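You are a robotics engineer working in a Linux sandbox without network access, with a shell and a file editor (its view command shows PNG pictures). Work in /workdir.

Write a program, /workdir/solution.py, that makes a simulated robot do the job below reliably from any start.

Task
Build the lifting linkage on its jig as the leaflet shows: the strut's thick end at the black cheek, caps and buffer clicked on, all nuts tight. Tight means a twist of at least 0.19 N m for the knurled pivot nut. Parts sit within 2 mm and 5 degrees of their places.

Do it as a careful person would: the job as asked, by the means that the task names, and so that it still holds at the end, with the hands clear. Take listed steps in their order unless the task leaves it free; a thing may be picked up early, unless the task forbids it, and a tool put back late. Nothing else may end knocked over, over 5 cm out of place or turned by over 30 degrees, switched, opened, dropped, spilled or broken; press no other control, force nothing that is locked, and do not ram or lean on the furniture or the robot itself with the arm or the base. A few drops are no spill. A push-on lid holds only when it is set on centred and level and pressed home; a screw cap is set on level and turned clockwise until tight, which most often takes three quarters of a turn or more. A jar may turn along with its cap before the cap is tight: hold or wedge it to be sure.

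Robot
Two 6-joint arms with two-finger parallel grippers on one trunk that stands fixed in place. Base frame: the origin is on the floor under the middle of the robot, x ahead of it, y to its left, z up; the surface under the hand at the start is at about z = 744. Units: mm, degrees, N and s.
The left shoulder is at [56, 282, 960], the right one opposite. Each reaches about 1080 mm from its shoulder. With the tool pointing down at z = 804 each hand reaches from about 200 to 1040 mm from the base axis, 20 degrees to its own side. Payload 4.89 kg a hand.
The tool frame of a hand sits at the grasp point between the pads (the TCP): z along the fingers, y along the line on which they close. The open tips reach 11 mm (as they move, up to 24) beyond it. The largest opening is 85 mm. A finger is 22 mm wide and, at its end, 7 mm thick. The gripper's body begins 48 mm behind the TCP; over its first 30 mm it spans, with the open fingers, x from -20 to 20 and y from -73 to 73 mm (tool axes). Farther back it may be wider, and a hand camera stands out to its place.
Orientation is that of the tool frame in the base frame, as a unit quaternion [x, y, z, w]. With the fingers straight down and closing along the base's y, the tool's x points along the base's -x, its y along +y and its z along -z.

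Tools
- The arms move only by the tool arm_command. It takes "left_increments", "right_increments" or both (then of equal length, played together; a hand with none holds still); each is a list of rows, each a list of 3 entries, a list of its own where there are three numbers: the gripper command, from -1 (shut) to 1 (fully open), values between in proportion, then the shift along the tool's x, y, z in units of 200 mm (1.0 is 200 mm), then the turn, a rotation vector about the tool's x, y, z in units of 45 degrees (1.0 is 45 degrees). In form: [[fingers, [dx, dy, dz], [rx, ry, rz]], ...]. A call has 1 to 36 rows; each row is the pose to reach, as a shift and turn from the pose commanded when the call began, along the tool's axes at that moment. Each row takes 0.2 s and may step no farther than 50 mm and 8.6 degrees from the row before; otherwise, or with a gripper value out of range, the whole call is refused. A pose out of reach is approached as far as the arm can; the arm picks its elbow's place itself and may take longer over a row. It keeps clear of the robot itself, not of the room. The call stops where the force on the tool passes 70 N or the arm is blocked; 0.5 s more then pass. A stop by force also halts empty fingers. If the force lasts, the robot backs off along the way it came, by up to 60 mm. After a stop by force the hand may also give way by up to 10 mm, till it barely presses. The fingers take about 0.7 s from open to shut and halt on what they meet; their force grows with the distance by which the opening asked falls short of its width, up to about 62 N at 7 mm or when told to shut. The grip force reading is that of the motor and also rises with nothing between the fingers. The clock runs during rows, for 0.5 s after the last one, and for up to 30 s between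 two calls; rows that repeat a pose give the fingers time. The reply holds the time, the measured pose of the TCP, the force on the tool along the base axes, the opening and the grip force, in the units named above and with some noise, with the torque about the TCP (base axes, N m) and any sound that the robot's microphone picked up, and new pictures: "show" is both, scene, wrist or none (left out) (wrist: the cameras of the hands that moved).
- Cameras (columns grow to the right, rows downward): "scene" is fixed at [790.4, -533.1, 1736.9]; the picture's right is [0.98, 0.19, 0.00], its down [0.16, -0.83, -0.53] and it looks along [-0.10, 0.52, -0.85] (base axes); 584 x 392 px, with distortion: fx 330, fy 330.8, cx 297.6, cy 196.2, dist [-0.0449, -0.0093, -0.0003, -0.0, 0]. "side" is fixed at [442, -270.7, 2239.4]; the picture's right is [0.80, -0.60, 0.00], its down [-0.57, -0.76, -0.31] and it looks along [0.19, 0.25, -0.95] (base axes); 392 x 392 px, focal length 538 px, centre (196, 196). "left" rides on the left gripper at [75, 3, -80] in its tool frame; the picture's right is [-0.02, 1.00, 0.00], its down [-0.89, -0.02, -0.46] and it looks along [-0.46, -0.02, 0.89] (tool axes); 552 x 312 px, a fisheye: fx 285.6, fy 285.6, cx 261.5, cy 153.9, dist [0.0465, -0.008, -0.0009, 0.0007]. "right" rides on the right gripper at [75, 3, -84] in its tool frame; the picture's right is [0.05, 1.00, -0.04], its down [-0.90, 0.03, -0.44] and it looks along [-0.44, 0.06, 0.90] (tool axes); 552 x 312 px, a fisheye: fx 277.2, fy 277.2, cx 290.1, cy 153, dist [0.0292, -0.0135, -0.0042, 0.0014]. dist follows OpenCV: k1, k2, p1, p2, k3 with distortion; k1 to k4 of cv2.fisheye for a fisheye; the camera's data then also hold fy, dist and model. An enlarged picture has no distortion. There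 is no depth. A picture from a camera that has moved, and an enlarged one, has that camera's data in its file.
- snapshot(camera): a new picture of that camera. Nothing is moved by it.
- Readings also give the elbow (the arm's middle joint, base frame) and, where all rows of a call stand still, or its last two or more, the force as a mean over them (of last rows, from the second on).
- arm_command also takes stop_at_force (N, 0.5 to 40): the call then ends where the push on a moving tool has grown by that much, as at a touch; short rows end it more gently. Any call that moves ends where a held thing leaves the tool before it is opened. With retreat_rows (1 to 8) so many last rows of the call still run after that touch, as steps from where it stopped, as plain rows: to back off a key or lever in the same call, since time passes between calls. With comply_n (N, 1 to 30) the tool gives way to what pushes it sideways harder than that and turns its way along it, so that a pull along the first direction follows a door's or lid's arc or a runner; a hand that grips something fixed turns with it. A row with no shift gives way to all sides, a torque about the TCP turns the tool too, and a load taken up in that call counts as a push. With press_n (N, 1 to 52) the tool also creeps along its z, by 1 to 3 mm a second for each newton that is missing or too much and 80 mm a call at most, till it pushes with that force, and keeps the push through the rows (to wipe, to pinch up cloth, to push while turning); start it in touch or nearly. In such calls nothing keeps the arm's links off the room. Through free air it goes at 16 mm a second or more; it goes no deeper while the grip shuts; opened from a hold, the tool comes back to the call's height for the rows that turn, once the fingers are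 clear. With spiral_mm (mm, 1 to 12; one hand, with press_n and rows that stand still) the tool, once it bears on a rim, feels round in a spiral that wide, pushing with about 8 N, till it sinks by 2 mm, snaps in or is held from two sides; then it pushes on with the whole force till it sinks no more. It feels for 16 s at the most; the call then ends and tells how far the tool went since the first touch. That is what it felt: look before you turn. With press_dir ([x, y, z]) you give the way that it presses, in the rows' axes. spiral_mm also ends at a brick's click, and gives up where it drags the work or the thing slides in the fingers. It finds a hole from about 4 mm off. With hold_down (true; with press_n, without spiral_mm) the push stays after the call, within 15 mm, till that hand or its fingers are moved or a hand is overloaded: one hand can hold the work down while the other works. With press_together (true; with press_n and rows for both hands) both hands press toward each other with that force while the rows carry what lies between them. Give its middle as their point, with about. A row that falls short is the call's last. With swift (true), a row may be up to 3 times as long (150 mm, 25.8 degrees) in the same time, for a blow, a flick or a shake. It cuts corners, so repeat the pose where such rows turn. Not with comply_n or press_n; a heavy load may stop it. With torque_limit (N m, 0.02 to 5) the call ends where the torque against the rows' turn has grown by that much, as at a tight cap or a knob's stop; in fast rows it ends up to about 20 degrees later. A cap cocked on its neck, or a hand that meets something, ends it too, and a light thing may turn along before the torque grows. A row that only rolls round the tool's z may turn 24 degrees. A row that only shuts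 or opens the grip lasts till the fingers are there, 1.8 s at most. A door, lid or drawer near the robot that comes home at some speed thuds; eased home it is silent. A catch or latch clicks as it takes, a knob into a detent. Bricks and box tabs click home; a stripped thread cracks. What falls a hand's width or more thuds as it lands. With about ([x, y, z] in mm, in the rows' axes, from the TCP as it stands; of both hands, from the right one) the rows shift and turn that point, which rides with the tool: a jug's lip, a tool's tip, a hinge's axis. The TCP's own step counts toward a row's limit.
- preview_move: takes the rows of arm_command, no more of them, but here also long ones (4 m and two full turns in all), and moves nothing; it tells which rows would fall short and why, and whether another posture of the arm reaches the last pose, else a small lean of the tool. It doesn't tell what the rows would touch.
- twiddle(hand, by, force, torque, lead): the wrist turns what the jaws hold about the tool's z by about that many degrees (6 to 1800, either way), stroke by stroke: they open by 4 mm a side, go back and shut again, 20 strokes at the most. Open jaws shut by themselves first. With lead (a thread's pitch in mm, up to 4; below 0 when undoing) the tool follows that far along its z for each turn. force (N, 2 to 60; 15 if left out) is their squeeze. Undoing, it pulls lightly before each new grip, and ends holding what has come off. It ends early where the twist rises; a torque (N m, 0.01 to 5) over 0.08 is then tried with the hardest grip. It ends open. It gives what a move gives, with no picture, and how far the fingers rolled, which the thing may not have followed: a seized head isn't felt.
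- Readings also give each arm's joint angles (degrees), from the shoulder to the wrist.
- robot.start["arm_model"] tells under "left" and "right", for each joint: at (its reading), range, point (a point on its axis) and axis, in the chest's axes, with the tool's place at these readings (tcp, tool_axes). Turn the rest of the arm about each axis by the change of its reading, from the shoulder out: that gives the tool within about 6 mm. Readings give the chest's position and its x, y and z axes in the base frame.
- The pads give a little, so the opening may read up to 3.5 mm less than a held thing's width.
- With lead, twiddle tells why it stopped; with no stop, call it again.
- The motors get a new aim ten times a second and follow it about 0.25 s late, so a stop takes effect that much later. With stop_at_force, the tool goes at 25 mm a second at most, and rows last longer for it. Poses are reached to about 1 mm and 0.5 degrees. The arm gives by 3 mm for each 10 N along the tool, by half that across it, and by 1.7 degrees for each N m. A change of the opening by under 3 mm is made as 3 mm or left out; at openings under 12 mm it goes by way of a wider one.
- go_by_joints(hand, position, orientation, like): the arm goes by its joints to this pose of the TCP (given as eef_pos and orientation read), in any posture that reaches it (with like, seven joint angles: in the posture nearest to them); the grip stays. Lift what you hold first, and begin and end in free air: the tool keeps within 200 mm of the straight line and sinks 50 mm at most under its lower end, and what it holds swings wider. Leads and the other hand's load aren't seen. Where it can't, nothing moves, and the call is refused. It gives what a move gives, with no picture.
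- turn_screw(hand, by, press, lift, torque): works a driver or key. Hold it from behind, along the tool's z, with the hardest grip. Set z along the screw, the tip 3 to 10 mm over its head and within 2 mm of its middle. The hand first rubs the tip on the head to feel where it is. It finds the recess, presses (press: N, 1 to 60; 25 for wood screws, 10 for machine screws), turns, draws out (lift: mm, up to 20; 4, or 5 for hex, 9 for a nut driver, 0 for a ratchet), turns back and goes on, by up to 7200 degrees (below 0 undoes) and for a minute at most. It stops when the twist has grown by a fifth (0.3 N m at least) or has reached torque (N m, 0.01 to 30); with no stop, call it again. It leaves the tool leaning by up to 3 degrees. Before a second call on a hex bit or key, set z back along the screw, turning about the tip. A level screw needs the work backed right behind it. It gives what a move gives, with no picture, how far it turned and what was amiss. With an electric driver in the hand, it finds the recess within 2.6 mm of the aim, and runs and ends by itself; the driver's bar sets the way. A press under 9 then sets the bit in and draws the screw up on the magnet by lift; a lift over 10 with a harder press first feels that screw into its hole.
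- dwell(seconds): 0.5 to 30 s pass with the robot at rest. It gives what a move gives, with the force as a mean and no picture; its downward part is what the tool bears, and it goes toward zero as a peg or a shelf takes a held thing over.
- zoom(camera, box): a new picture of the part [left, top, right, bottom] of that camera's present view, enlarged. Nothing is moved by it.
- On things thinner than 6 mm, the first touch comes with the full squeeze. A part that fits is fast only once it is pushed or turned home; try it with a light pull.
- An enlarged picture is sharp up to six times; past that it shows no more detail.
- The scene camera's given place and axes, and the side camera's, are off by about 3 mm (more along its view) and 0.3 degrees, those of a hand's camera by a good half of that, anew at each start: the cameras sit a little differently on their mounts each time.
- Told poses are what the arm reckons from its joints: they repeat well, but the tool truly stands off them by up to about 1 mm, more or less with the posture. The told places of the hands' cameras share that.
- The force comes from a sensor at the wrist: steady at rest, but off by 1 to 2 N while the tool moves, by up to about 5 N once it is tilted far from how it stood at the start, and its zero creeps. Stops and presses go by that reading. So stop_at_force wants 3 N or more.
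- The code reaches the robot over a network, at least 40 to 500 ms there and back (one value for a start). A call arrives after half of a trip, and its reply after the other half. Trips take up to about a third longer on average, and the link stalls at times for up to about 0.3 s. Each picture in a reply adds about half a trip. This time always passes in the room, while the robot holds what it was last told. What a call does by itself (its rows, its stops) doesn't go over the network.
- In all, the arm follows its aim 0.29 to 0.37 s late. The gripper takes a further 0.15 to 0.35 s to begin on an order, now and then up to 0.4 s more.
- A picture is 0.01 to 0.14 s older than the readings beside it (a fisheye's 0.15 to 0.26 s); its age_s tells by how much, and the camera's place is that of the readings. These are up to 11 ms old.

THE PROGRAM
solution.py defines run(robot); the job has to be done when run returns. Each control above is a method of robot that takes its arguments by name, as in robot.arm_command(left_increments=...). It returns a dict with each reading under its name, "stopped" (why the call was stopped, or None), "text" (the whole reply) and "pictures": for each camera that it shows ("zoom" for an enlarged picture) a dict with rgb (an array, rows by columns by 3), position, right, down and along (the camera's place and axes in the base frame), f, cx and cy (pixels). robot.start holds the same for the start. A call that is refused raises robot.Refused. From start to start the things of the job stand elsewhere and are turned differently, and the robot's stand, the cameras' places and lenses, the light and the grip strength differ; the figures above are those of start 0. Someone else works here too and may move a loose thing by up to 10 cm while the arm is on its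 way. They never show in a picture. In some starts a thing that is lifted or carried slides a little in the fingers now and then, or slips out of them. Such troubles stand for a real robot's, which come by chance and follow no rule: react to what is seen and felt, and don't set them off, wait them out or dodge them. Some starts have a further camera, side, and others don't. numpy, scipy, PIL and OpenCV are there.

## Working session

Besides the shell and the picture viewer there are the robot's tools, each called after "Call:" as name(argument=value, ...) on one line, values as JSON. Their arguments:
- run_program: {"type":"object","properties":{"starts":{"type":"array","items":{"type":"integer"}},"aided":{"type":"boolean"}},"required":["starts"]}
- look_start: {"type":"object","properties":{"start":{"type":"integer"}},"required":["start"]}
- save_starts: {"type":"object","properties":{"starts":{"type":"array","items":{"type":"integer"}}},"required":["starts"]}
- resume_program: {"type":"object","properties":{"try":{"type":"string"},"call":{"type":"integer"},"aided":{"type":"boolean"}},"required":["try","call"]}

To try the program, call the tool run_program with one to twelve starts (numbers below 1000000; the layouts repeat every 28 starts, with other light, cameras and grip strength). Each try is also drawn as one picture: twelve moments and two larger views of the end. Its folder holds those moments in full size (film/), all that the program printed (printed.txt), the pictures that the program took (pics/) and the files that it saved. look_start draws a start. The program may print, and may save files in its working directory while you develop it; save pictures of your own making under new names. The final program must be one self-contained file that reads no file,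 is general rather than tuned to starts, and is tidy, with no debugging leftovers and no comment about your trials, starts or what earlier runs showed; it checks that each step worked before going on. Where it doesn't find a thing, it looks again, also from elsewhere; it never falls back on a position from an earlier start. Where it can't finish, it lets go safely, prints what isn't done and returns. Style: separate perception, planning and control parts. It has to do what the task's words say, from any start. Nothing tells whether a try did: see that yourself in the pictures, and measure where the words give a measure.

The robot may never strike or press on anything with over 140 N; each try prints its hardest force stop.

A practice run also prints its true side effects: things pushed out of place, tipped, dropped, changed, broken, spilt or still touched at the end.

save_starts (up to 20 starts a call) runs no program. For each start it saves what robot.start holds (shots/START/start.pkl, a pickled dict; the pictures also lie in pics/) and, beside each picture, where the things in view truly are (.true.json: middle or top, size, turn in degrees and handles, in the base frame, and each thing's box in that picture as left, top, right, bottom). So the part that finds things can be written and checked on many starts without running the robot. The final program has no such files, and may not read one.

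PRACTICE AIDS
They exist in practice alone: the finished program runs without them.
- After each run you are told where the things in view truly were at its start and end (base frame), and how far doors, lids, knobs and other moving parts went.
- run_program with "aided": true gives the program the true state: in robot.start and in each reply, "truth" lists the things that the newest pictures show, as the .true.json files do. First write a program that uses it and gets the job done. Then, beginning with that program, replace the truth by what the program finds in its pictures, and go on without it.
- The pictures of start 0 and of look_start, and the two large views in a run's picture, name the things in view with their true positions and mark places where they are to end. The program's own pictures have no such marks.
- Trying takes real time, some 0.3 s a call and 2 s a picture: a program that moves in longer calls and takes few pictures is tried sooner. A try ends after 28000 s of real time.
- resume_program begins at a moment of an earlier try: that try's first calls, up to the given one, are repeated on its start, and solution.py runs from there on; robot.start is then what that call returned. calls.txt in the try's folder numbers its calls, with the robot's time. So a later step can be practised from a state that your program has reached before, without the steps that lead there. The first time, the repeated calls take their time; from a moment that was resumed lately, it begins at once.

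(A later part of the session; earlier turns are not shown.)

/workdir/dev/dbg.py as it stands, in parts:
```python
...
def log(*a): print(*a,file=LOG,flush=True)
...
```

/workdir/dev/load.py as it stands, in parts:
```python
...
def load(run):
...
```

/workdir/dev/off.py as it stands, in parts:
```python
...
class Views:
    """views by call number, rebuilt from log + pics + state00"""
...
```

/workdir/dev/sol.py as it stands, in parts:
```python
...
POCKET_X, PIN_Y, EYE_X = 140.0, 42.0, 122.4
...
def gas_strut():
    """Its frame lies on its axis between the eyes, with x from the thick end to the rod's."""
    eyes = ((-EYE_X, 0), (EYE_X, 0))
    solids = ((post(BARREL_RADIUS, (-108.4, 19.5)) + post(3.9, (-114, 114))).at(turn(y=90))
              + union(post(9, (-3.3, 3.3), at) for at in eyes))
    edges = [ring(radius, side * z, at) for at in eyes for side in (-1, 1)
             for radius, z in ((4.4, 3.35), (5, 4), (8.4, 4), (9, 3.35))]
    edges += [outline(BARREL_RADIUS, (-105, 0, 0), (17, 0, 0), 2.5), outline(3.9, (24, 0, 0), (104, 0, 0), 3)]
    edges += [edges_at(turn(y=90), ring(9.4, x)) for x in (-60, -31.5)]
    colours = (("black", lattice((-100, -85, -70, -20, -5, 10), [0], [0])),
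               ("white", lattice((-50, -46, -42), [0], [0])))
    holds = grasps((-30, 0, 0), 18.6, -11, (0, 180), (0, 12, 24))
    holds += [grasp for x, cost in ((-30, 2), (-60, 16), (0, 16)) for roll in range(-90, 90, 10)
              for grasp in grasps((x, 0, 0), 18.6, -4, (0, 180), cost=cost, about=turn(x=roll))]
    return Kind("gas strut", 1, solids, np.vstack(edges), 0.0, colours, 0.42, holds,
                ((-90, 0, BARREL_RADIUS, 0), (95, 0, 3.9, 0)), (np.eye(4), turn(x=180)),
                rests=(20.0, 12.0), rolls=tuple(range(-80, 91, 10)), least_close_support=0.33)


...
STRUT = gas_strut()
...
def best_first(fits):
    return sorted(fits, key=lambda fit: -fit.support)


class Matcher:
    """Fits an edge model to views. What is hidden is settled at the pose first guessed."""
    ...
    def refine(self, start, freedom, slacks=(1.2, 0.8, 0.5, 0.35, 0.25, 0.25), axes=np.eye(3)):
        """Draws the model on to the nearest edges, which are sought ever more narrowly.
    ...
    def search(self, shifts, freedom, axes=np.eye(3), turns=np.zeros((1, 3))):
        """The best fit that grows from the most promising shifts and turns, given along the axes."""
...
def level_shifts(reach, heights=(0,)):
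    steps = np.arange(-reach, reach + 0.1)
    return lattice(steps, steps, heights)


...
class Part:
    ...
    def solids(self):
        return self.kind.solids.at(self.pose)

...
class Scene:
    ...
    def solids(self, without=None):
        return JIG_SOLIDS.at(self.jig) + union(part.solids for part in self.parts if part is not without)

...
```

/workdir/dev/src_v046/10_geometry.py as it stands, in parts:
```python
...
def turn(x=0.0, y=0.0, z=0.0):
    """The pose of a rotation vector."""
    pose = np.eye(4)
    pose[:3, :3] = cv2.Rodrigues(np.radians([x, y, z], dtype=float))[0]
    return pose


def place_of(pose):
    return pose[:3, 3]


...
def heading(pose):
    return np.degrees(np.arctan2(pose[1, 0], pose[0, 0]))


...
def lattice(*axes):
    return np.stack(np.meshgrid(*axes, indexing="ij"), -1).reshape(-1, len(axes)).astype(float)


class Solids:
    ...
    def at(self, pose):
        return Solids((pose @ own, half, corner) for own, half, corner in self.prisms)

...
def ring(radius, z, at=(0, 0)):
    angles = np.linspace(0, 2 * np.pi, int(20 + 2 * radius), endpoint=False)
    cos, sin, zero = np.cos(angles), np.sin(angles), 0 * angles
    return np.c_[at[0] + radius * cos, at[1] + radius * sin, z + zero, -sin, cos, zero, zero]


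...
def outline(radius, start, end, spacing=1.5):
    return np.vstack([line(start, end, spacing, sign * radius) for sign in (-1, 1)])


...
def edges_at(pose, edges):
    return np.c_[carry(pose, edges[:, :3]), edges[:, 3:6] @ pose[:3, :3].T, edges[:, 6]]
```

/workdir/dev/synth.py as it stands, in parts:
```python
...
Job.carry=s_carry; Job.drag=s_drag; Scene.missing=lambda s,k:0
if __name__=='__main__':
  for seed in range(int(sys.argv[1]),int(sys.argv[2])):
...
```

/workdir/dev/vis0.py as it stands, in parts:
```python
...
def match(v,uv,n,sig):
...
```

```bash
cd /workdir && awk '/^SEAT 1/,0' runs/048_start77/log.txt | cut -c1-210 | head -70; wc -l dev/synth0.txt; grep -c FAIL dev/synth0.txt; grep FAIL dev/synth0.txt | cut -c1-260 | head -20
```

```text
SEAT 1 pinned head cheek in its pocket call 81 cpu 44 {'snapshot': 2, 'arm_command': 99, 'zoom': 29} t= 175.1
TROUBLE Trouble ('there is no way to its seat',)
  #82 arm r rows 21  t 183.0 r4 p [419.5, -559.6, 1089.9] F [-0.1, 0.9, 0.1] M [-0.15, -0.01, 0.01] o 63.2 0.1 
 LEG left pinned head cheek last cost 28.3 w 12 [970. 129. 739.] [-30.  -4. -82.] -> [ 799.6 -255.1  749. ] [ -6. -29. -11.]
  #83 arm l rows 21  t 188.6 r3 p [964.8, 177.7, 845.1] F [-1.8, -0.2, -1.2] M [-0.08, -0.21, 0.1] o 18.7 0.4 
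   F13 locate sup 0.75 n 379 [-0.03 -0.7  -0.34] [-0.18  0.11 -0.22]
   F14 locate sup 0.75 n 377 [ 0.   -0.01 -0.01] [-0.  0. -0.]
  #85 arm l rows 5  t 190.6 r1 p [963.3, 176.6, 805.0] F [-1.7, -0.3, -1.1] M [-0.04, -0.19, 0.1] o 18.7 0.0 
   F15 locate sup 0.68 n 660 [ 0.08 -0.01 -0.  ] [ 0.01 -0.04 -0.02]
   F16 locate sup 0.64 n 280 [ 0.15 -0.07 -0.02] [-0.  0.  0.]
  #87 arm l rows 6 {'stop_at_force': 6.0} t 192.9 r1 p [964.7, 175.8, 783.0] F [-1.4, -0.2, -1.2] M [-0.07, -0.15, 0.08] o 18.7 0.1 
  #88 arm l rows 2  t 194.7 r1 p [964.7, 175.9, 783.0] F [-0.9, 0.3, -1.2] M [-0.12, -0.09, 0.06] o 12.1 96.7 
   F17 check_hold sup 0.57 n 216 [0.07 0.37 0.  ] [-0.26 -0.08  0.1 ]
   F18 check_hold sup 0.55 n 216 [0.17 0.21 0.01] [-0.59  1.85  0.04]
  #90 arm l rows 5  t 196.8 r2 p [965.1, 175.9, 807.8] F [-1.7, 0.0, -3.8] M [-0.01, -0.18, 0.1] o 12.1 96.4 
   F19 check_hold sup 0.57 n 220 [0.01 0.03 0.  ] [-0.01  0.09 -0.14]
   F20 check_hold sup 0.58 n 220 [ 0.82 -0.31 -1.28] [-0.41  3.63 -0.47]
  #92 arm l rows 34  t 204.7 r6 p [752.5, -245.8, 816.5] F [-0.1, -0.5, -2.9] M [0.06, 0.08, 0.01] o 12.1 96.5 
   F21 check_hold sup 0.33 n 222 [-0.61 -0.03  0.  ] [-0.48  0.07  0.05]
   F22 check_hold sup 0.55 n 222 [ 0.27 -0.35 -0.27] [-0.46  8.23 -0.18]
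   F23 locate_jig sup 0.92 n 125 [ 0.34 -0.15  0.  ] [-0.    0.   -0.03]
  #95 arm l rows 4  t 206.9 r1 p [752.2, -245.5, 801.9] F [-0.2, -0.4, -2.9] M [0.05, 0.09, 0.01] o 12.1 96.7 
  #96 arm l rows 3  t 208.2 r1 p [751.4, -244.5, 801.2] F [-0.2, -0.8, -2.3] M [0.1, 0.14, 0.03] o 12.1 96.8 
  #97 arm l rows 3  t 209.6 r1 p [751.5, -245.8, 801.5] F [-0.2, -0.8, -2.6] M [0.1, 0.11, 0.05] o 12.1 96.6 
   gap 10.10
  #98 arm l rows 3 {'stop_at_force': 8.0} t 211.0 r1 p [752.1, -245.9, 793.2] F [-0.7, -0.1, 3.9] M [0.16, 0.08, 0.07] o 12.1 96.5 
   gap 1.88
   gap 1.88
  #99 arm l rows 6 {'press_n': 15.0, 'press_dir': [0.62, 0.0, 0.78]} t 212.9 r2 p [752.0, -245.9, 793.2] F [-1.9, 1.7, 11.7] M [0.18, 0.18, 0.02] o 12.1 97.2 
  #100 arm l rows 4 {'press_n': 2.0, 'press_dir': [0.63, 0.0, 0.78]} t 214.5 r1 p [752.1, -245.8, 793.2] F [-1.1, -0.3, 0.9] M [0.1, 0.04, 0.17] o 12.1 96.8 
   gap 1.97
   gap 1.97
  #101 arm l rows 2  t 216.0 r1 p [752.2, -245.8, 792.5] F [0.2, -0.5, 0.1] M [0.04, 0.05, 0.01] o 18.7 0.0 
  #102 arm l rows 5  t 217.8 r1 p [752.3, -245.9, 827.8] F [-0.3, -0.5, -0.3] M [0.05, -0.03, 0.03] o 18.7 0.0 
   F24 locate_jig sup 0.92 n 89 [ 0.14 -0.22  0.  ] [-0.    0.   -0.02]
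   F25 looks_seated sup 0.34 n 373 [-0.   -0.11  2.12] [-0.05 -0.19 -0.  ]
  #105 arm l rows 24  t 224.0 r3 p [420.5, 560.2, 1090.1] F [-0.4, 0.7, -0.3] M [-0.1, -0.04, -0.01] o 18.7 0.1 
  #106 arm r rows 17  t 229.0 r3 p [757.8, -249.2, 847.8] F [-1.0, 0.5, 0.0] M [-0.08, -0.14, 0.0] o 0.0 76.9 
  #107 arm r rows 5 {'stop_at_force': 6.0} t 230.8 r1 p [757.7, -248.2, 830.7] F [-1.2, -0.2, 3.7] M [-0.01, -0.07, 0.0] o 0.0 86.6 
  #108 arm r rows 6 {'press_n': 15.0, 'press_dir': [0.0, 0.0, 1.0]} t 232.7 r2 p [757.7, -248.2, 830.7] F [-5.1, -0.7, 15.0] M [0.01, -0.02, 0.02] o 0.0 87.0 
  #109 arm r rows 4 {'press_n': 2.0, 'press_dir': [0.0, 0.0, 1.0]} t 234.2 r2 p [757.8, -248.2, 830.7] F [-0.8, -0.4, 3.1] M [0.04, -0.1, 0.0] o 0.0 87.0 
  #110 arm r rows 5  t 236.0 r1 p [758.5, -248.2, 875.8] F [-1.6, 0.1, 0.3] M [-0.02, -0.24, 0.0] o 0.0 76.8 
  #111 arm r rows 7  t 238.2 r1 p [840.3, -263.7, 847.5] F [-1.0, 0.0, 1.0] M [-0.02, -0.14, 0.0] o 0.0 76.8 
  #112 arm r rows 5 {'stop_at_force': 6.0} t 240.1 r1 p [840.3, -263.5, 835.7] F [-1.2, 0.2, 1.5] M [-0.02, -0.1, 0.03] o 0.0 76.4 stopped in row 5 (right hand): the force on the tool changed by as much as was 
  #113 arm r rows 8 {'press_n': 15.0, 'press_dir': [0.0, -0.0, 1.0]} t 242.5 r2 p [840.5, -263.6, 835.6] F [-4.5, -2.6, 14.1] M [-0.14, -0.08, 0.04] o 0.0 77.0 
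  #114 arm r rows 4 {'press_n': 2.0, 'press_dir': [0.0, -0.0, 1.0]} t 244.0 r2 p [840.6, -263.0, 835.7] F [-0.7, 0.8, 1.4] M [-0.08, -0.13, 0.0] o 0.0 77.1 
  #115 arm r rows 5  t 245.8 r1 p [840.1, -263.5, 880.5] F [-0.4, 0.0, 0.3] M [0.0, -0.06, 0.0] o 0.0 76.5 
  #116 arm r rows 7  t 248.0 r1 p [758.0, -247.7, 848.9] F [-0.4, 0.5, 0.3] M [-0.06, -0.04, 0.0] o 0.0 76.8 
  #117 arm r rows 5 {'stop_at_force': 6.0} t 249.8 r1 p [758.0, -247.5, 830.8] F [-1.3, 0.5, 4.8] M [-0.08, 0.02, 0.04] o 0.0 76.4 
  #118 arm r rows 6 {'press_n': 15.0, 'press_dir': [0.0, 0.0, 1.0]} t 251.8 r2 p [757.8, -247.4, 830.8] F [-3.3, -0.1, 12.4] M [-0.05, -0.01, 0.01] o 0.0 76.6 
  #119 arm r rows 4 {'press_n': 2.0, 'press_dir': [0.01, 0.01, 1.0]} t 253.3 r2 p [757.6, -247.4, 830.8] F [-0.5, 0.3, 2.8] M [-0.05, 0.02, 0.02] o 0.0 76.8 
  #120 arm r rows 5  t 255.1 r1 p [758.3, -248.3, 875.5] F [-0.3, 0.8, 0.0] M [-0.11, -0.05, -0.02] o 0.0 76.2 
  #121 arm r rows 7  t 257.3 r1 p [840.2, -263.8, 848.7] F [-0.7, 0.3, 1.0] M [-0.06, -0.11, 0.0] o 0.0 76.0 
  #122 arm r rows 5 {'stop_at_force': 6.0} t 259.1 r2 p [840.9, -263.5, 835.6] F [-0.7, 0.9, 2.0] M [-0.08, -0.09, 0.02] o 0.0 76.6 stopped in row 5 (right hand): the force on the tool changed by as much as was
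  #123 arm r rows 8 {'press_n': 15.0, 'press_dir': [-0.0, -0.01, 1.0]} t 261.5 r2 p [841.0, -263.5, 835.5] F [-4.7, -1.2, 14.4] M [0.06, -0.05, 0.04] o 0.0 86.6 
  #124 arm r rows 4 {'press_n': 2.0, 'press_dir': [-0.0, -0.0, 1.0]} t 263.1 r2 p [841.1, -263.6, 835.6] F [-0.8, -0.5, 1.2] M [0.07, -0.13, 0.01] o 0.0 76.8 
  #125 arm r rows 5  t 264.8 r1 p [840.7, -263.5, 880.3] F [0.0, 0.1, 0.2] M [-0.03, 0.01, -0.01] o 0.0 77.0 
  #126 arm r rows 7  t 267.1 r1 p [757.3, -247.7, 848.5] F [-0.4, 0.1, 1.0] M [-0.03, -0.04, 0.01] o 0.0 76.9 
  #127 arm r rows 5 {'stop_at_force': 6.0} t 269.2 r2 p [758.6, -248.0, 830.8] F [-0.4, 0.1, 1.0] M [-0.02, -0.04, 0.0] o 0.0 86.4 stopped in row 5 (right hand): the force on the tool changed by as much as was 
  #128 arm r rows 6 {'press_n': 15.0, 'press_dir': [-0.0, 0.0, 1.0]} t 271.1 r2 p [758.5, -248.0, 830.7] F [-4.1, -0.4, 12.7] M [-0.03, -0.07, 0.0] o 0.0 86.8 
  #129 arm r rows 4 {'press_n': 2.0, 'press_dir': [0.0, 0.0, 1.0]} t 272.7 r2 p [758.5, -248.0, 830.8] F [-0.3, 0.4, 0.7] M [-0.05, -0.05, 0.01] o 0.0 86.6 
  #130 arm r rows 5  t 274.4 r1 p [758.0, -248.1, 875.2] F [0.4, 0.2, 0.6] M [-0.03, 0.04, 0.0] o 0.0 76.3 
  #131 arm r rows 7  t 276.6 r1 p [841.2, -263.3, 849.1] F [-0.3, 0.0, 1.3] M [-0.03, -0.03, 0.01] o 0.0 76.4 
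  #132 arm r rows 6 {'stop_at_force': 6.0} t 278.7 r1 p [840.6, -263.2, 835.5] F [-0.7, 1.0, 1.3] M [-0.17, -0.11, 0.02] o 0.0 76.3 stopped in row 6 (right hand): the force on the tool changed by as much as was
  #133 arm r rows 8 {'press_n': 15.0, 'press_dir': [-0.0, 0.0, 1.0]} t 281.0 r2 p [840.7, -263.2, 835.4] F [-4.2, 0.4, 14.7] M [-0.21, 0.01, 0.02] o 0.0 86.8 
  #134 arm r rows 4 {'press_n': 2.0, 'press_dir': [0.01, 0.01, 1.0]} t 282.6 r1 p [840.6, -263.2, 835.5] F [-0.3, 0.7, 1.1] M [-0.15, 0.0, 0.02] o 0.0 77.4 
  #135 arm r rows 5  t 284.3 r1 p [840.7, -263.5, 880.6] F [-0.5, 0.5, 0.4] M [-0.09, -0.08, 0.0] o 0.0 76.6 
TROUBLE Trouble ('the pinned head cheek does not go right down',)
  #136 arm r rows 15  t 288.1 r3 p [417.9, -558.0, 1089.4] F [-0.1, 0.3, 0.6] M [-0.05, 0.0, 0.01] o 0.0 76.0 
END real 352 cpu 48 mem 520
200 dev/synth0.txt
0
```

```bash
cd /workdir/dev && cat showfit.py; grep -h "LEG.* w 12 " ../runs/0[2-4]*/log.txt | cut -c1-120 | sort | uniq -c | sort -rn | head -30; grep -n identify ../runs/048_start49/log.txt | cut -c1-60 | head -50
```

```text
from load import *
run=sys.argv[1]; V,C=load(run); V={v.n:v for v in V if v}; F=pickle.load(open('/workdir/runs/%s/fits.pkl'%run,'rb')); ims=[]
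for a in sys.argv[4:]:
    if a[0]=='n': im=V[int(a[1:])].rgb[...,::-1].copy(); cv2.putText(im,a,(3,14),0,.5,(0,255,255)); ims.append(im); continue
    i,*sel=a.split(':'); f=F[int(i)]
    for k,(n,e) in enumerate(zip(f['views'],f['edges'])):
        if sel and str(k) not in sel: continue
        im=draw(V[n],[(np.float64(e),f['pose'],(255,0,255))])[...,::-1].copy(); cv2.putText(im,'F%s n%d'%(i,n),(3,14),0,.5,(0,255,255)); ims.append(im)
mont(ims,'/workdir/view/a.png',int(sys.argv[2]),float(sys.argv[3]))
      1  LEG right pinned head cheek last cost 9.5 w 12 [ 655. -479.  737.] [ -0.   0. -48.] -> [ 718.5 -343.1  747.3] [-0. -0. 
      1  LEG right pinned head cheek last cost 8.9 w 12 [ 780. -136.  734.] [-0.  0. 17.] -> [723.3 -39.9 744.3] [-0. -0.  9.]
      1  LEG right pinned head cheek last cost 8.6 w 12 [ 856. -330.  736.] [0. 0. 5.] -> [ 800.7 -226.8  746.1] [ 0. -0. -2.]
      1  LEG right pinned head cheek last cost 8.6 w 12 [ 856. -330.  736.] [ 0. -0.  5.] -> [ 801.1 -227.2  746.2] [-0. -0. -2.
      1  LEG right pinned head cheek last cost 18.1 w 12 [804. 165. 745.] [ 15.  -0. -89.] -> [ 737.6 -257.   755.7] [-15.   1. 
      1  LEG right pinned head cheek last cost 18.1 w 12 [804. 165. 745.] [ 15.   0. -89.] -> [ 737.6 -257.1  755.9] [-15.   1. 
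      1  LEG right pinned head cheek last cost 18.1 w 12 [804. 164. 746.] [ 15.  -0. -89.] -> [ 737.2 -256.9  755.8] [-15.   1. 
      1  LEG right pinned head cheek last cost 18.1 w 12 [803. 165. 746.] [ 15.   0. -89.] -> [ 737.5 -256.9  755.4] [-15.   1. 
      1  LEG right pinned head cheek last cost 15.0 w 12 [899.  42. 741.] [  6. -14.  24.] -> [ 826.5 -364.   753.5] [ -3. -15. 
      1  LEG right pinned head cheek last cost 11.5 w 12 [ 971. -455.  731.] [-0.  0. 95.] -> [ 748.  -286.7  740.9] [ -0.   0. 
      1  LEG right pinned head cheek last cost 11.4 w 12 [ 642. -300.  742.] [-0. -0. 74.] -> [ 703.6 -195.9  751.7] [  -0.   -0
      1  LEG right pinned head cheek last cost 11.4 w 12 [ 642. -299.  741.] [-0.  0. 74.] -> [ 703.4 -195.7  751.5] [  -0.   -0
      1  LEG right pinned head cheek last cost 11.4 w 12 [ 642. -299.  741.] [-0.  0. 74.] -> [ 703.2 -196.1  751. ] [  -0.   -0
      1  LEG right pinned head cheek last cost 11.4 w 12 [ 642. -299.  741.] [-0.  0. 74.] -> [ 703.1 -196.1  751. ] [  -0.   -0
      1  LEG right pinned head cheek last cost 11.2 w 12 [ 803. -432.  746.] [ -0.  -0. 103.] -> [ 809.  -263.6  757.1] [  0.  -
      1  LEG right pinned head cheek last cost 11.2 w 12 [ 803. -431.  746.] [ -0.  -0. 103.] -> [ 809.3 -263.4  757. ] [  0.  -
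      1  LEG right pinned head cheek last cost 11.2 w 12 [ 803. -431.  746.] [  0.  -0. 103.] -> [ 808.4 -262.8  756.3] [ -0.  -
      1  LEG right pinned head cheek last cost 11.2 w 12 [ 802. -432.  746.] [ -0.   0. 102.] -> [ 808.4 -263.5  756.5] [ -0.   
      1  LEG right pinned head cheek last cost 11.2 w 12 [ 802. -431.  747.] [  0.   0. 103.] -> [ 808.4 -263.4  756.4] [ -0.   
      1  LEG right pinned head cheek last cost 11.2 w 12 [ 681. -487.  737.] [ -0.   0. -96.] -> [ 718.5 -343.1  747.3] [-0. -0.
      1  LEG right pinned head cheek last cost 11.2 w 12 [ 681. -486.  736.] [ -0.  -0. -96.] -> [ 718.1 -342.2  747.2] [-0.  0.
      1  LEG right pinned head cheek last cost 11.2 w 12 [ 681. -486.  736.] [ -0.   0. -97.] -> [ 718.2 -342.3  747.3] [-0.  0.
      1  LEG right pinned head cheek last cost 11.2 w 12 [ 680. -486.  738.] [ -0.   0. -96.] -> [ 717.8 -343.   747.4] [-0.  0.
      1  LEG right pinned head cheek last cost 10.9 w 12 [ 908. -383.  731.] [ 0.  0. 95.] -> [ 748.5 -286.4  741. ] [  0.  -0. 
      1  LEG right pinned head cheek last cost 10.8 w 12 [ 907. -384.  730.] [ 0. -0. 95.] -> [ 748.  -286.7  740.9] [ -0.   0. 
      1  LEG right pinned head cheek last cost 10.8 w 12 [ 907. -384.  730.] [ 0. -0. 95.] -> [ 747.5 -287.2  741.2] [ -0.  -0. 
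      1  LEG right pinned column cheek last cost 18.6 w 12 [966. -80. 745.] [14. -6. 67.] -> [774.8 278.  754.3] [12. -8. 56.]
      1  LEG right pinned column cheek last cost 11.2 w 12 [ 718. -370.  741.] [  0.   0. -84.] -> [741.4  62.9 750.5] [ 0. -0. 
      1  LEG right pinned column cheek last cost 11.2 w 12 [ 717. -370.  740.] [  0.   0. -84.] -> [741.4  62.7 750.7] [ 0. -0. 
      1  LEG right pinned column cheek last cost 10.6 w 12 [774. -15. 760.] [  9.  -5. -29.] -> [749.6  22.8 755.8] [-0. -0. -3.
38:   F0 identify [58, 60, 62]
42:   F1 identify [64, 66, 68]
139:   F26 identify [146, 148, 150]
143:   F27 identify [152, 154, 156]
147:   F28 identify [158, 160, 162]
186:   F39 identify [204, 206, 208]
199:   F42 identify [219, 221, 223]
230:   F55 identify [250, 252, 254]
243:   F56 identify [267, 269, 271]
256:   F57 identify [284, 286, 288]
269:   F60 identify [299, 301, 303]
282:   F63 identify [314, 316, 318]
299:   F66 identify [334, 336, 338]
312:   F67 identify [351, 353, 355]
325:   F70 identify [366, 368, 370]
338:   F71 identify [383, 385, 387]
351:   F72 identify [400, 402, 404]
364:   F73 identify [417, 419, 421]
368:   F74 identify [423, 425, 427]
372:   F75 identify [429, 431, 433]
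376:   F76 identify [435, 437, 439]
395:   F77 identify [467, 469, 471]
424:   F86 identify [497, 499, 501]
455:   F99 identify [528, 530, 532]
473:   F102 identify [549, 551, 553]
487:   F103 identify [567, 569, 571]
```

```bash
cd /workdir/dev && python3 showfit.py 048_start49 4 0.8 F43 F58 F61 F64 F68 F78
```

```text
Traceback (most recent call last):
  File "/workdir/dev/showfit.py", line 5, in <module>
    i,*sel=a.split(':'); f=F[int(i)]
                             ~~~^^^
ValueError: invalid literal for int() with base 10: 'F43'
```

View /workdir/view/a.png

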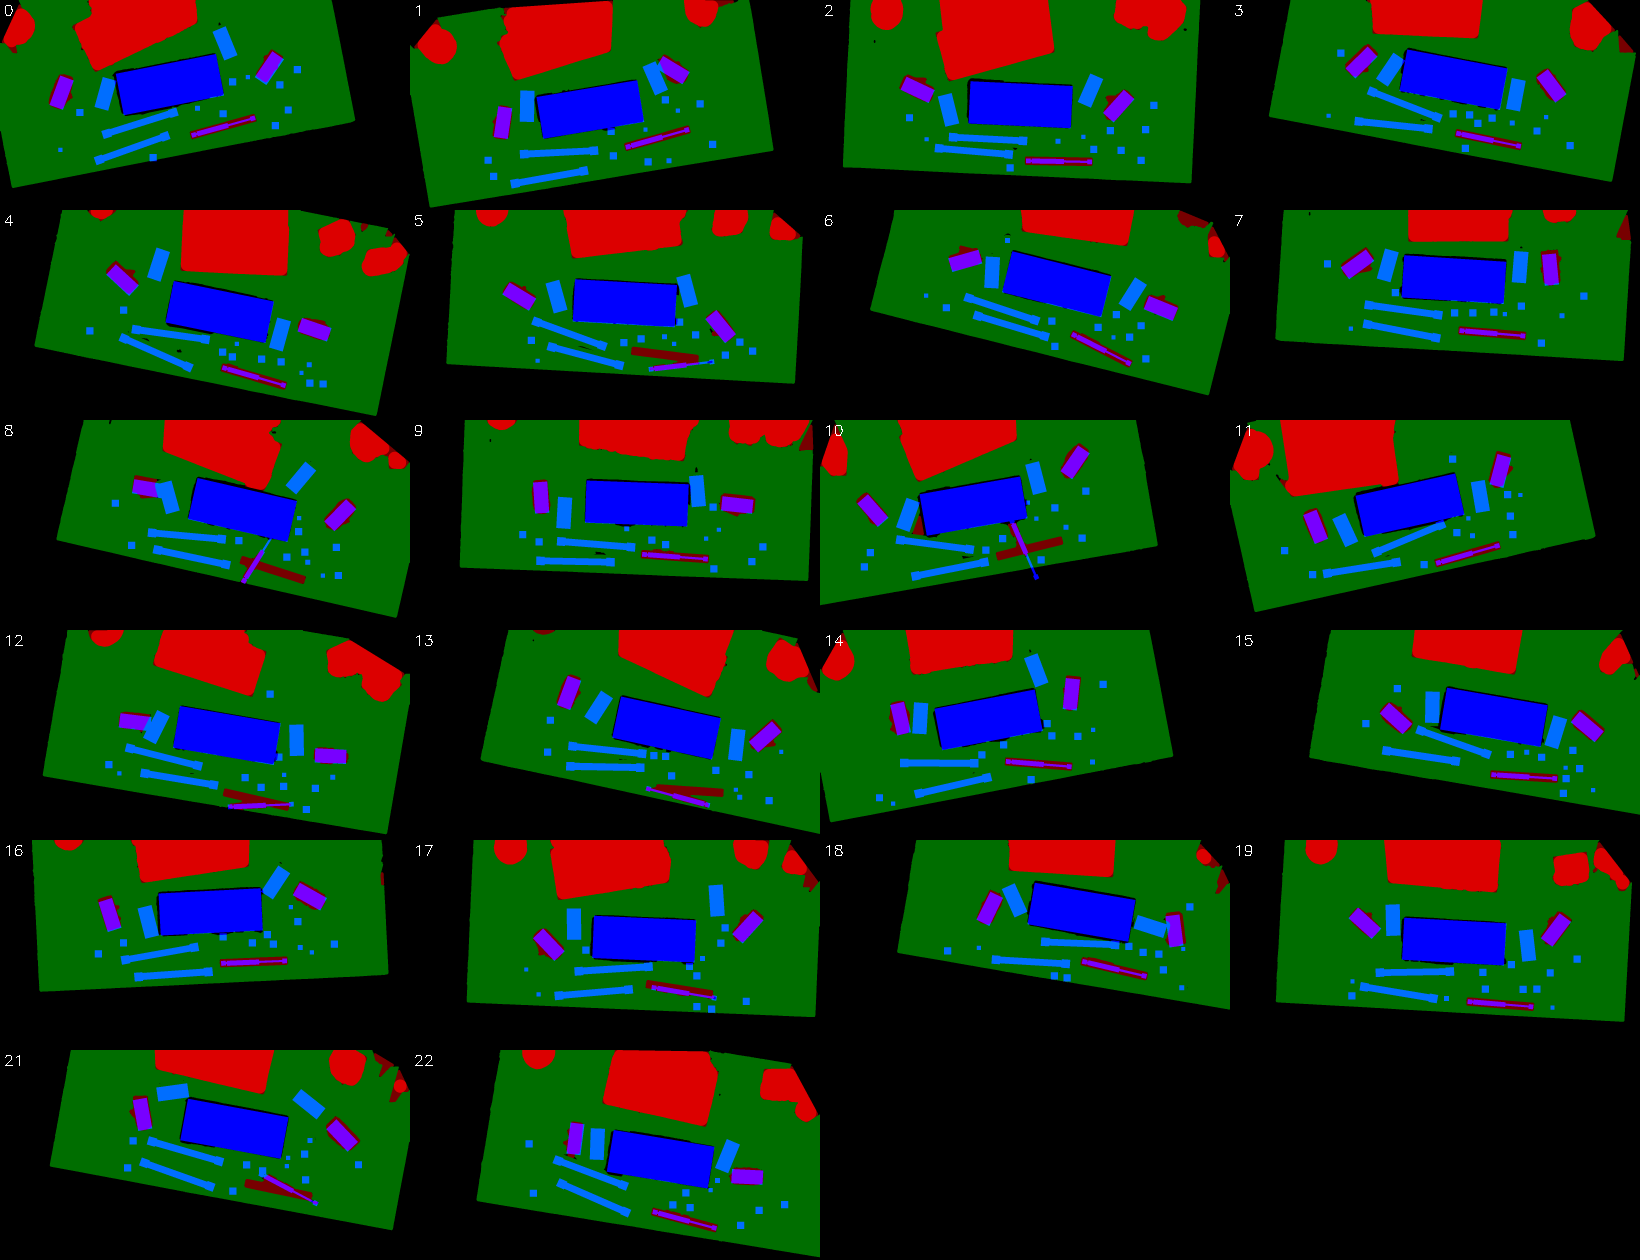

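```bash
cd /workdir/dev && python3 showfit.py 048_start49 5 0.6 43 58 61 64 55 57 66 && echo drawn
```

```text
drawn
```

View /workdir/view/a.png

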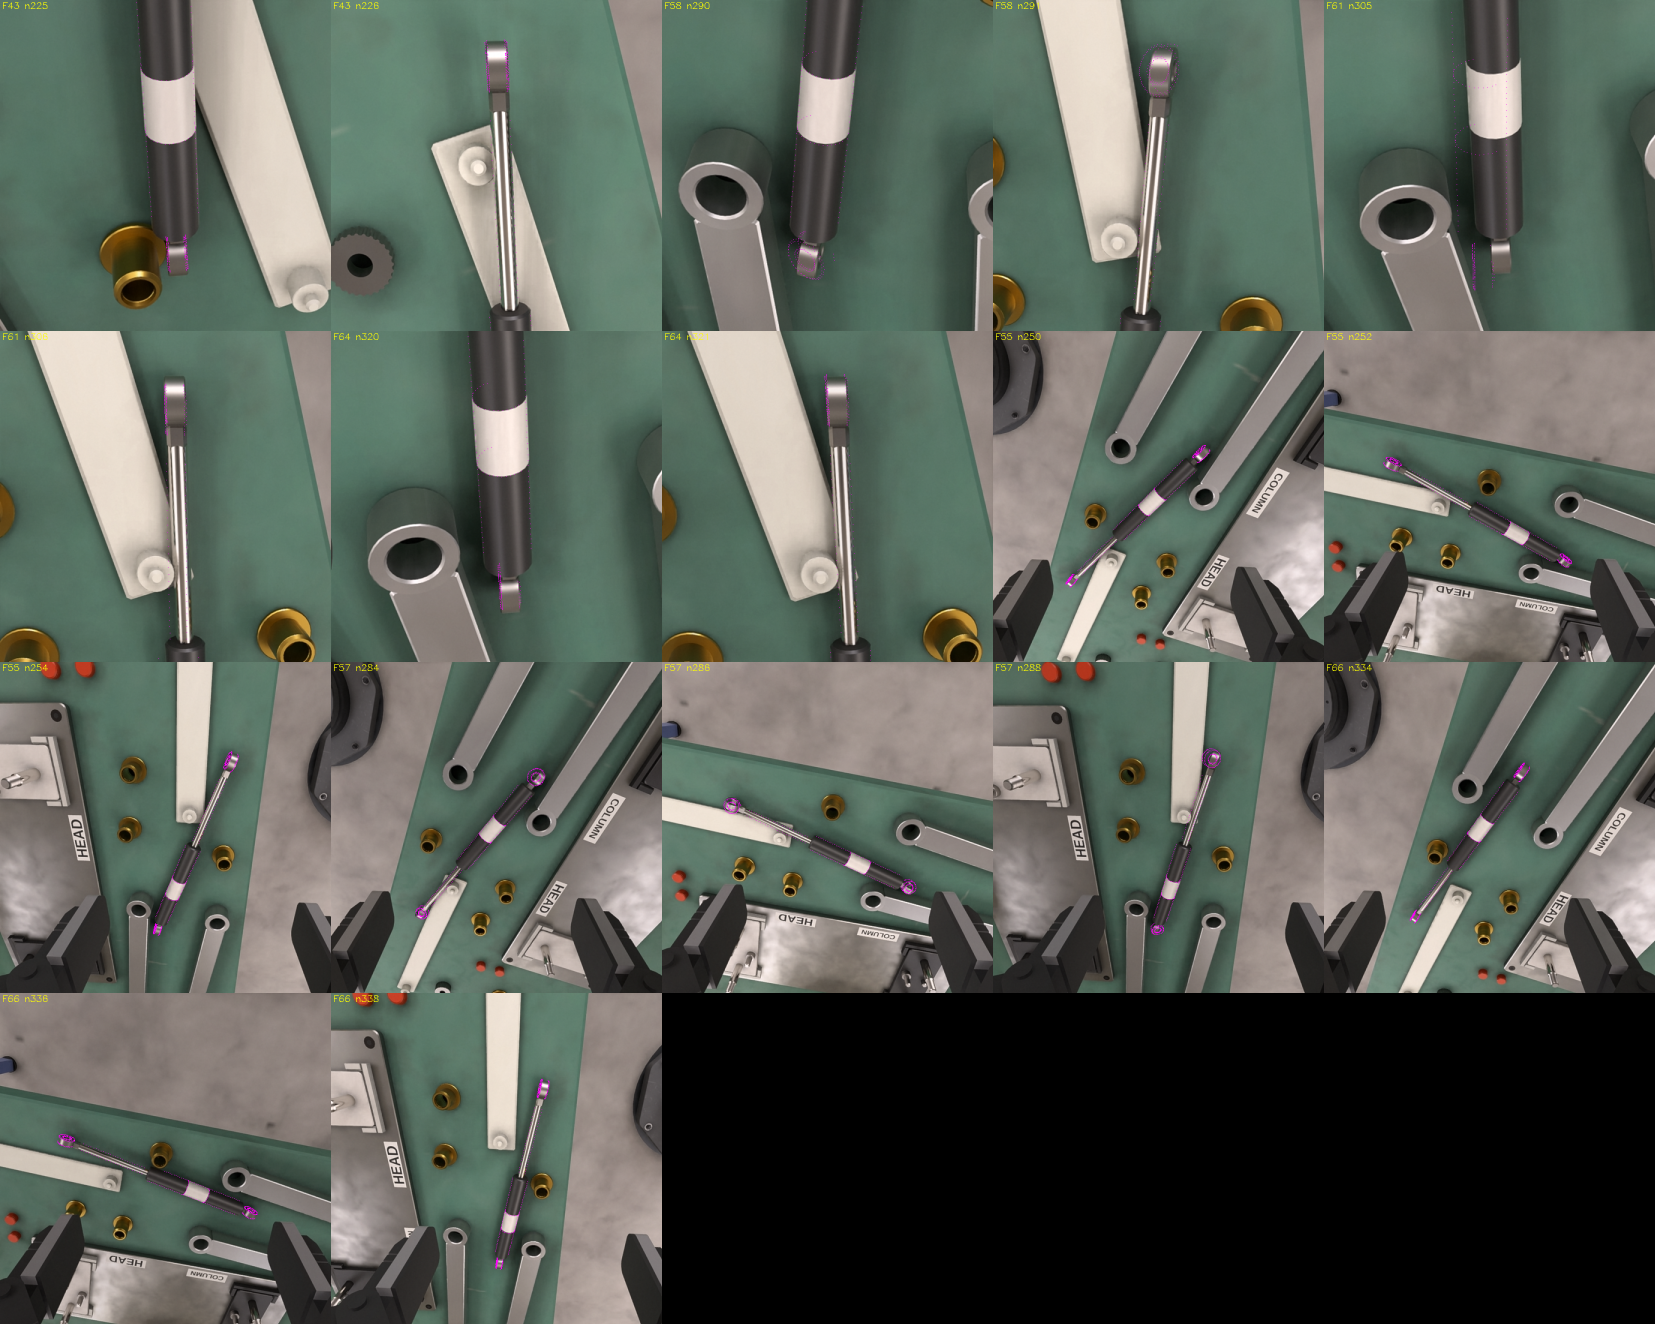

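```bash
cd /workdir/dev && sed -n '/^def ring/,/^class Solids/p;/^def line/,/^def ring/p' src/10_geometry.py | head -70; cat > t23.py <<'EOF'
from off import *
eyes=((-EYE_X,0),(EYE_X,0))
SH=np.vstack([outline(9.3,(-105,0,0),(17,0,0),2.5),outline(3.9,(24,0,0),(104,0,0),3)]+[edges_at(turn(y=90),ring(9.4,x)) for x in (-60,-31.5)])
EY=np.vstack([ring(radius, side * z, at) for at in eyes for side in (-1, 1) for radius, z in ((4.4, 3.35), (5, 4), (8.4, 4), (9, 3.35))])
def roll(p):
    l=inv(turn(z=heading(p)))@p; return np.degrees(np.arctan2(l[2,1],l[2,2]))
def est(vs,g,E=EY):
    g=g@turn(x=-roll(g))
    for _ in range(2):
        ax=Matcher(vs,SH,g,STRUT.solids.at(g)).search(level_shifts(8),(3,3,2,0,1,2),g[:3,:3],lattice([0],[0],(-3,-1.5,0,1.5,3))); g=ax.pose
    fits=[Matcher(vs,E,p,STRUT.solids.at(p)).refine(p,(0.5,0.3,0.3,3,0.1,0.1),(0.5,0.35,0.25),g[:3,:3]) for p in (g@turn(x=r) for r in range(0,180,10))]
    return ax,fits
if __name__=='__main__':
  print(len(SH),len(EY))
  for run in sys.argv[1:]:
    W=Views(run); F=pickle.load(open(W.d+'/fits.pkl','rb')); last=None; on=False
    for l in open(W.d+'/log.txt'):
        if l.startswith('SEAT'): on=l.startswith('SEAT 2')
        if not on: continue
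        if "'stop_at_force': 20" in l or "'press_n': 8" in l: print('      ',re.sub(r'\{.*\}','',l)[:110].strip())
        m=re.match(r'   F(\d+) (identify|locate)',l)
        if not m: continue
        f=F[int(m[1])]; ns=f.get('all',f['views'])
        if m[2]=='identify' and f['kind']!='gas strut' or ns==last or m[2]=='locate' and (len(ns)!=2 or W[ns[0]].tool[2,3]<900): continue
        last=ns; ax,fits=est([W[n] for n in ns],f['pose'])
        if ax.support<0.4: continue
        b=best_first(fits)[0]
        print('F'+m[1],m[2][:3],ns[0],place_of(ax.pose).round(1),'h%.1f'%heading(ax.pose),'%.2f'%ax.support,'roll',round(roll(b.pose))%180,'old',round(roll(f['pose']))%180,' '.join('%2d'%(100*x.support) for x in fits))
EOF
python3 t23.py 048_start49
```

```text
def ring(radius, z, at=(0, 0)):
    angles = np.linspace(0, 2 * np.pi, int(20 + 2 * radius), endpoint=False)
    cos, sin, zero = np.cos(angles), np.sin(angles), 0 * angles
    return np.c_[at[0] + radius * cos, at[1] + radius * sin, z + zero, -sin, cos, zero, zero]


def line(start, end, spacing=2.5, radius=0.0):
def line(start, end, spacing=2.5, radius=0.0):
    span = np.subtract(end, start, dtype=float)
    span = np.subtract(end, start, dtype=float)
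    count = max(3, int(norm(span) / spacing))
    count = max(3, int(norm(span) / spacing))
    points = start + np.outer((np.arange(count) + 0.5) / count, span)
    points = start + np.outer((np.arange(count) + 0.5) / count, span)
    return np.c_[points, np.tile(np.r_[span / norm(span), radius], (count, 1))]
    return np.c_[points, np.tile(np.r_[span / norm(span), radius], (count, 1))]




def outline(radius, start, end, spacing=1.5):
def outline(radius, start, end, spacing=1.5):
    return np.vstack([line(start, end, spacing, sign * radius) for sign in (-1, 1)])
    return np.vstack([line(start, end, spacing, sign * radius) for sign in (-1, 1)])




def frame(half_x, half_y, z, at=(0, 0), corner=1.0):
def frame(half_x, half_y, z, at=(0, 0), corner=1.0):
    x, y = half_x - corner, half_y - corner
    x, y = half_x - corner, half_y - corner
    sides = [line((-x, s * half_y, z), (x, s * half_y, z)) for s in (-1, 1)]
    sides = [line((-x, s * half_y, z), (x, s * half_y, z)) for s in (-1, 1)]
    sides += [line((s * half_x, -y, z), (s * half_x, y, z)) for s in (-1, 1)]
    sides += [line((s * half_x, -y, z), (s * half_x, y, z)) for s in (-1, 1)]
    return edges_at(shift(*at), np.vstack(sides))
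    return edges_at(shift(*at), np.vstack(sides))




def edges_at(pose, edges):
def edges_at(pose, edges):
    return np.c_[carry(pose, edges[:, :3]), edges[:, 3:6] @ pose[:3, :3].T, edges[:, 6]]
    return np.c_[carry(pose, edges[:, :3]), edges[:, 3:6] @ pose[:3, :3].T, edges[:, 6]]
224 528
F26 ide 146 [ 587.7 -337.5  758. ] h64.3 0.41 roll 99 old 15 22 20 17 17 18 22 22 25 25 26 30 27 26 24 23 23 23 23
F39 ide 204 [ 585.8 -341.3  758.5] h64.1 0.42 roll 99 old 179 21 19 14 15 19 22 20 18 20 27 30 26 26 25 22 23 23 22
F42 ide 219 [ 584.7 -334.1  754.4] h-117.3 0.78 roll 87 old 86 27 28 28 28 26 25 33 45 55 55 38 20 18 27 32 33 29 27
F43 loc 225 [ 585.1 -332.1  751.4] h-117.1 0.72 roll 88 old 86 15 13 10 12 11  8 10 23 50 54 28 13  7 11 12 10 15 17
F55 ide 250 [ 617.5 -117.7  747.6] h-121.1 0.72 roll 93 old 96 31 31 30 31 30 30 26 27 33 48 48 37 23 23 30 33 32 32
       #257 arm r rows 4  t 669.4 r1 p [647.1, -82.3, 782.0] F [1.3, 3.0, 6.8] M [-0.23, 0.1, 0.0] o 0.0 66.2
       #258 arm r rows 7  t 671.6 r2 p [625.0, -68.7, 781.9] F [2.1, 0.7, 14.0] M [-0.25, 0.02, 0.0] o 0.0 66.6
F56 ide 267 [ 597.4 -105.9  748.5] h-119.2 0.71 roll 91 old 96 33 32 28 30 31 31 28 29 38 48 46 33 20 24 30 32 31 33
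       #274 arm r rows 4  t 732.8 r2 p [613.7, -62.3, 781.6] F [-0.6, 1.7, 7.8] M [-0.36, 0.06, 0.01] o 0.0 67.0
       #275 arm r rows 8  t 735.2 r2 p [640.3, -76.9, 781.6] F [-0.6, 3.2, 11.1] M [-0.35, -0.06, 0.0] o 0.0 66.4
F57 ide 284 [ 623.5 -119.8  747.6] h-117.2 0.74 roll 82 old 19 27 28 29 29 28 24 34 50 58 57 37 17 20 30 33 32 30 27
F58 loc 290 [ 622.5 -121.4  750.3] h-117.2 0.71 roll 82 old 149 22 18 14 14 13 11 12 21 36 23 17 14 11 17 16 18 19 21
F60 ide 299 [ 623.4 -119.8  747.1] h-117.0 0.74 roll 82 old 153 30 30 29 30 30 27 34 48 55 55 35 19 24 30 32 32 33 30
F61 loc 305 [ 622.4 -121.3  750.7] h-117.0 0.69 roll 82 old 84 15 14 10 10 10  5  9 19 47 40 13  9  6 11 10 11 15 15
F63 ide 314 [ 623.4 -119.8  747.8] h-117.1 0.74 roll 82 old 143 28 29 30 29 29 25 33 50 58 56 37 17 20 30 32 31 31 28
F64 loc 320 [ 622.9 -120.7  750.4] h-117.0 0.68 roll 82 old 85 15 13  9 10 10  7 10 19 46 40 13 10  7 10 12 11 16 17
       #324 arm r rows 4  t 884.4 r1 p [650.4, -83.2, 781.5] F [0.0, 1.9, 8.1] M [-0.33, 0.14, 0.03] o 0.0 66.8
       #325 arm r rows 8  t 886.8 r2 p [624.1, -69.2, 781.7] F [1.0, 0.5, 11.4] M [-0.14, 0.12, 0.04] o 0.0 67.2
F66 ide 334 [ 601.1 -108.9  748.9] h-112.9 0.73 roll 90 old 95 31 30 27 26 28 27 23 23 40 49 45 36 17 23 29 30 29 31
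       #341 arm r rows 4  t 947.4 r1 p [611.7, -64.6, 781.6] F [-1.0, 1.3, 8.5] M [-0.3, -0.01, -0.02] o 0.0 67.0
       #342 arm r rows 8  t 949.8 r2 p [640.2, -75.7, 781.7] F [-2.1, 1.8, 12.2] M [-0.43, -0.04, -0.05] o 0.0 66.8
F67 ide 351 [ 625.1 -118.   748.8] h-115.7 0.73 roll 81 old 115 24 25 25 25 23 25 34 38 42 38 29 17 19 27 30 30 27 25
F68 loc 357 [ 625.2 -118.8  750. ] h-115.1 0.67 roll 82 old 85 15 14 11 10  9  6  8 20 48 41 16  9  7 10 11 11 16 16
F70 ide 366 [ 625.3 -117.9  748.9] h-115.7 0.74 roll 81 old 84 24 24 24 25 23 25 34 40 47 42 29 17 20 29 31 32 28 25
       #373 arm r rows 4  t 1065.1 r1 p [651.9, -80.1, 781.7] F [-0.7, 1.2, 6.4] M [-0.25, 0.09, 0.02] o 0.0 66.8
       #374 arm r rows 8  t 1067.5 r2 p [626.5, -67.3, 781.9] F [2.6, 1.0, 12.8] M [-0.3, 0.12, 0.01] o 0.0 67.3
F71 ide 383 [ 604.  -107.4  748.7] h-113.5 0.75 roll 90 old 94 31 30 26 26 28 28 25 26 39 48 44 36 17 22 28 30 29 30
       #390 arm r rows 4  t 1129.2 r2 p [615.2, -62.3, 781.8] F [-0.9, 1.6, 8.8] M [-0.36, 0.0, 0.02] o 0.0 66.6
       #391 arm r rows 8  t 1131.6 r2 p [643.1, -74.3, 781.7] F [-0.3, 3.7, 12.1] M [-0.39, -0.1, -0.02] o 0.0 67.0
F72 ide 400 [ 626.3 -117.2  748.8] h-118.1 0.72 roll 82 old 83 27 26 25 26 25 25 33 44 54 51 32 16 20 27 31 32 30 28
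       #407 arm r rows 4  t 1190.4 r1 p [654.8, -80.3, 781.6] F [-0.7, 1.4, 7.0] M [-0.29, 0.09, 0.04] o 0.0 66.7
       #408 arm r rows 8  t 1192.8 r2 p [629.4, -66.5, 782.0] F [2.5, 1.6, 13.5] M [-0.27, 0.11, 0.01] o 0.0 66.9
F73 ide 417 [ 612.4 -105.8  738.6] h-116.8 0.48 roll 89 old 106 24 23 23 24 25 26 26 27 25 30 27 25 28 28 27 25 24 23
F76 ide 435 [ 728.5 -209.9  746.5] h82.4 0.44 roll 60 old 83 18 16 16 17 17 16 19 19 17 18 19 16 15 14 16 16 15 16
F77 ide 467 [ 608.8 -107.2  747.2] h-117.1 0.73 roll 85 old 143 29 29 31 30 30 28 36 44 52 53 34 18 19 30 33 33 33 29
F78 loc 473 [ 608.3 -106.9  748.4] h-117.4 0.69 roll 82 old 88 16 13  9 11  9  8 11 20 43 35 21 13  9 13 14 13 16 15
F80 loc 477 [ 608.9 -107.3  747. ] h-117.4 0.83 roll 82 old 85 13 12 11 13 11 12 13 27 50 43 17 12 11 13 11 11 14 13
F86 ide 497 [ 604.6 -105.7  747.6] h-116.3 0.71 roll 96 old 95 35 33 34 33 34 32 25 26 36 49 50 37 33 30 31 33 37 38
F87 loc 503 [ 605.  -105.8  746.4] h-116.7 0.84 roll 98 old 97 18 18 19 15 16 15 16 21 32 34 44 26 16 13 15 16 13 14
F99 ide 528 [828.5 331.9 747.9] h-10.1 0.73 roll 99 old 177 38 35 34 36 36 33 27 20 39 57 60 43 29 30 34 36 35 38
F100 loc 534 [829.2 332.7 746.6] h-9.9 0.77 roll 99 old 96 18 17 15 15 15 16 13 13 24 37 42 25 16 15 14 15 12 17
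       #538 arm l rows 4  t 1564.7 r2 p [786.3, 346.8, 781.5] F [-0.9, 0.6, 8.7] M [0.02, 0.01, 0.01] o 0.0 67.3
       #539 arm l rows 7  t 1566.9 r2 p [782.5, 321.3, 781.6] F [-0.1, 2.2, 12.2] M [0.04, 0.0, 0.04] o 0.0 67.3
F102 ide 549 [825.1 309.1 748.1] h-5.9 0.73 roll 97 old 97 38 37 36 36 36 33 26 23 42 59 61 42 29 33 38 39 36 38
       #556 arm l rows 4  t 1622.6 r1 p [780.1, 305.9, 781.6] F [-2.1, -0.3, 8.7] M [0.14, -0.04, 0.05] o 0.0 66.5
       #557 arm l rows 8  t 1625.0 r2 p [783.5, 335.4, 781.3] F [-0.2, -2.9, 12.5] M [0.06, 0.02, 0.02] o 0.0 66.9
F103 ide 567 [828.2 335.3 748.2] h-7.7 0.72 roll 83 old 84 39 40 39 37 35 30 32 41 52 51 33 27 27 37 41 42 41 39
```

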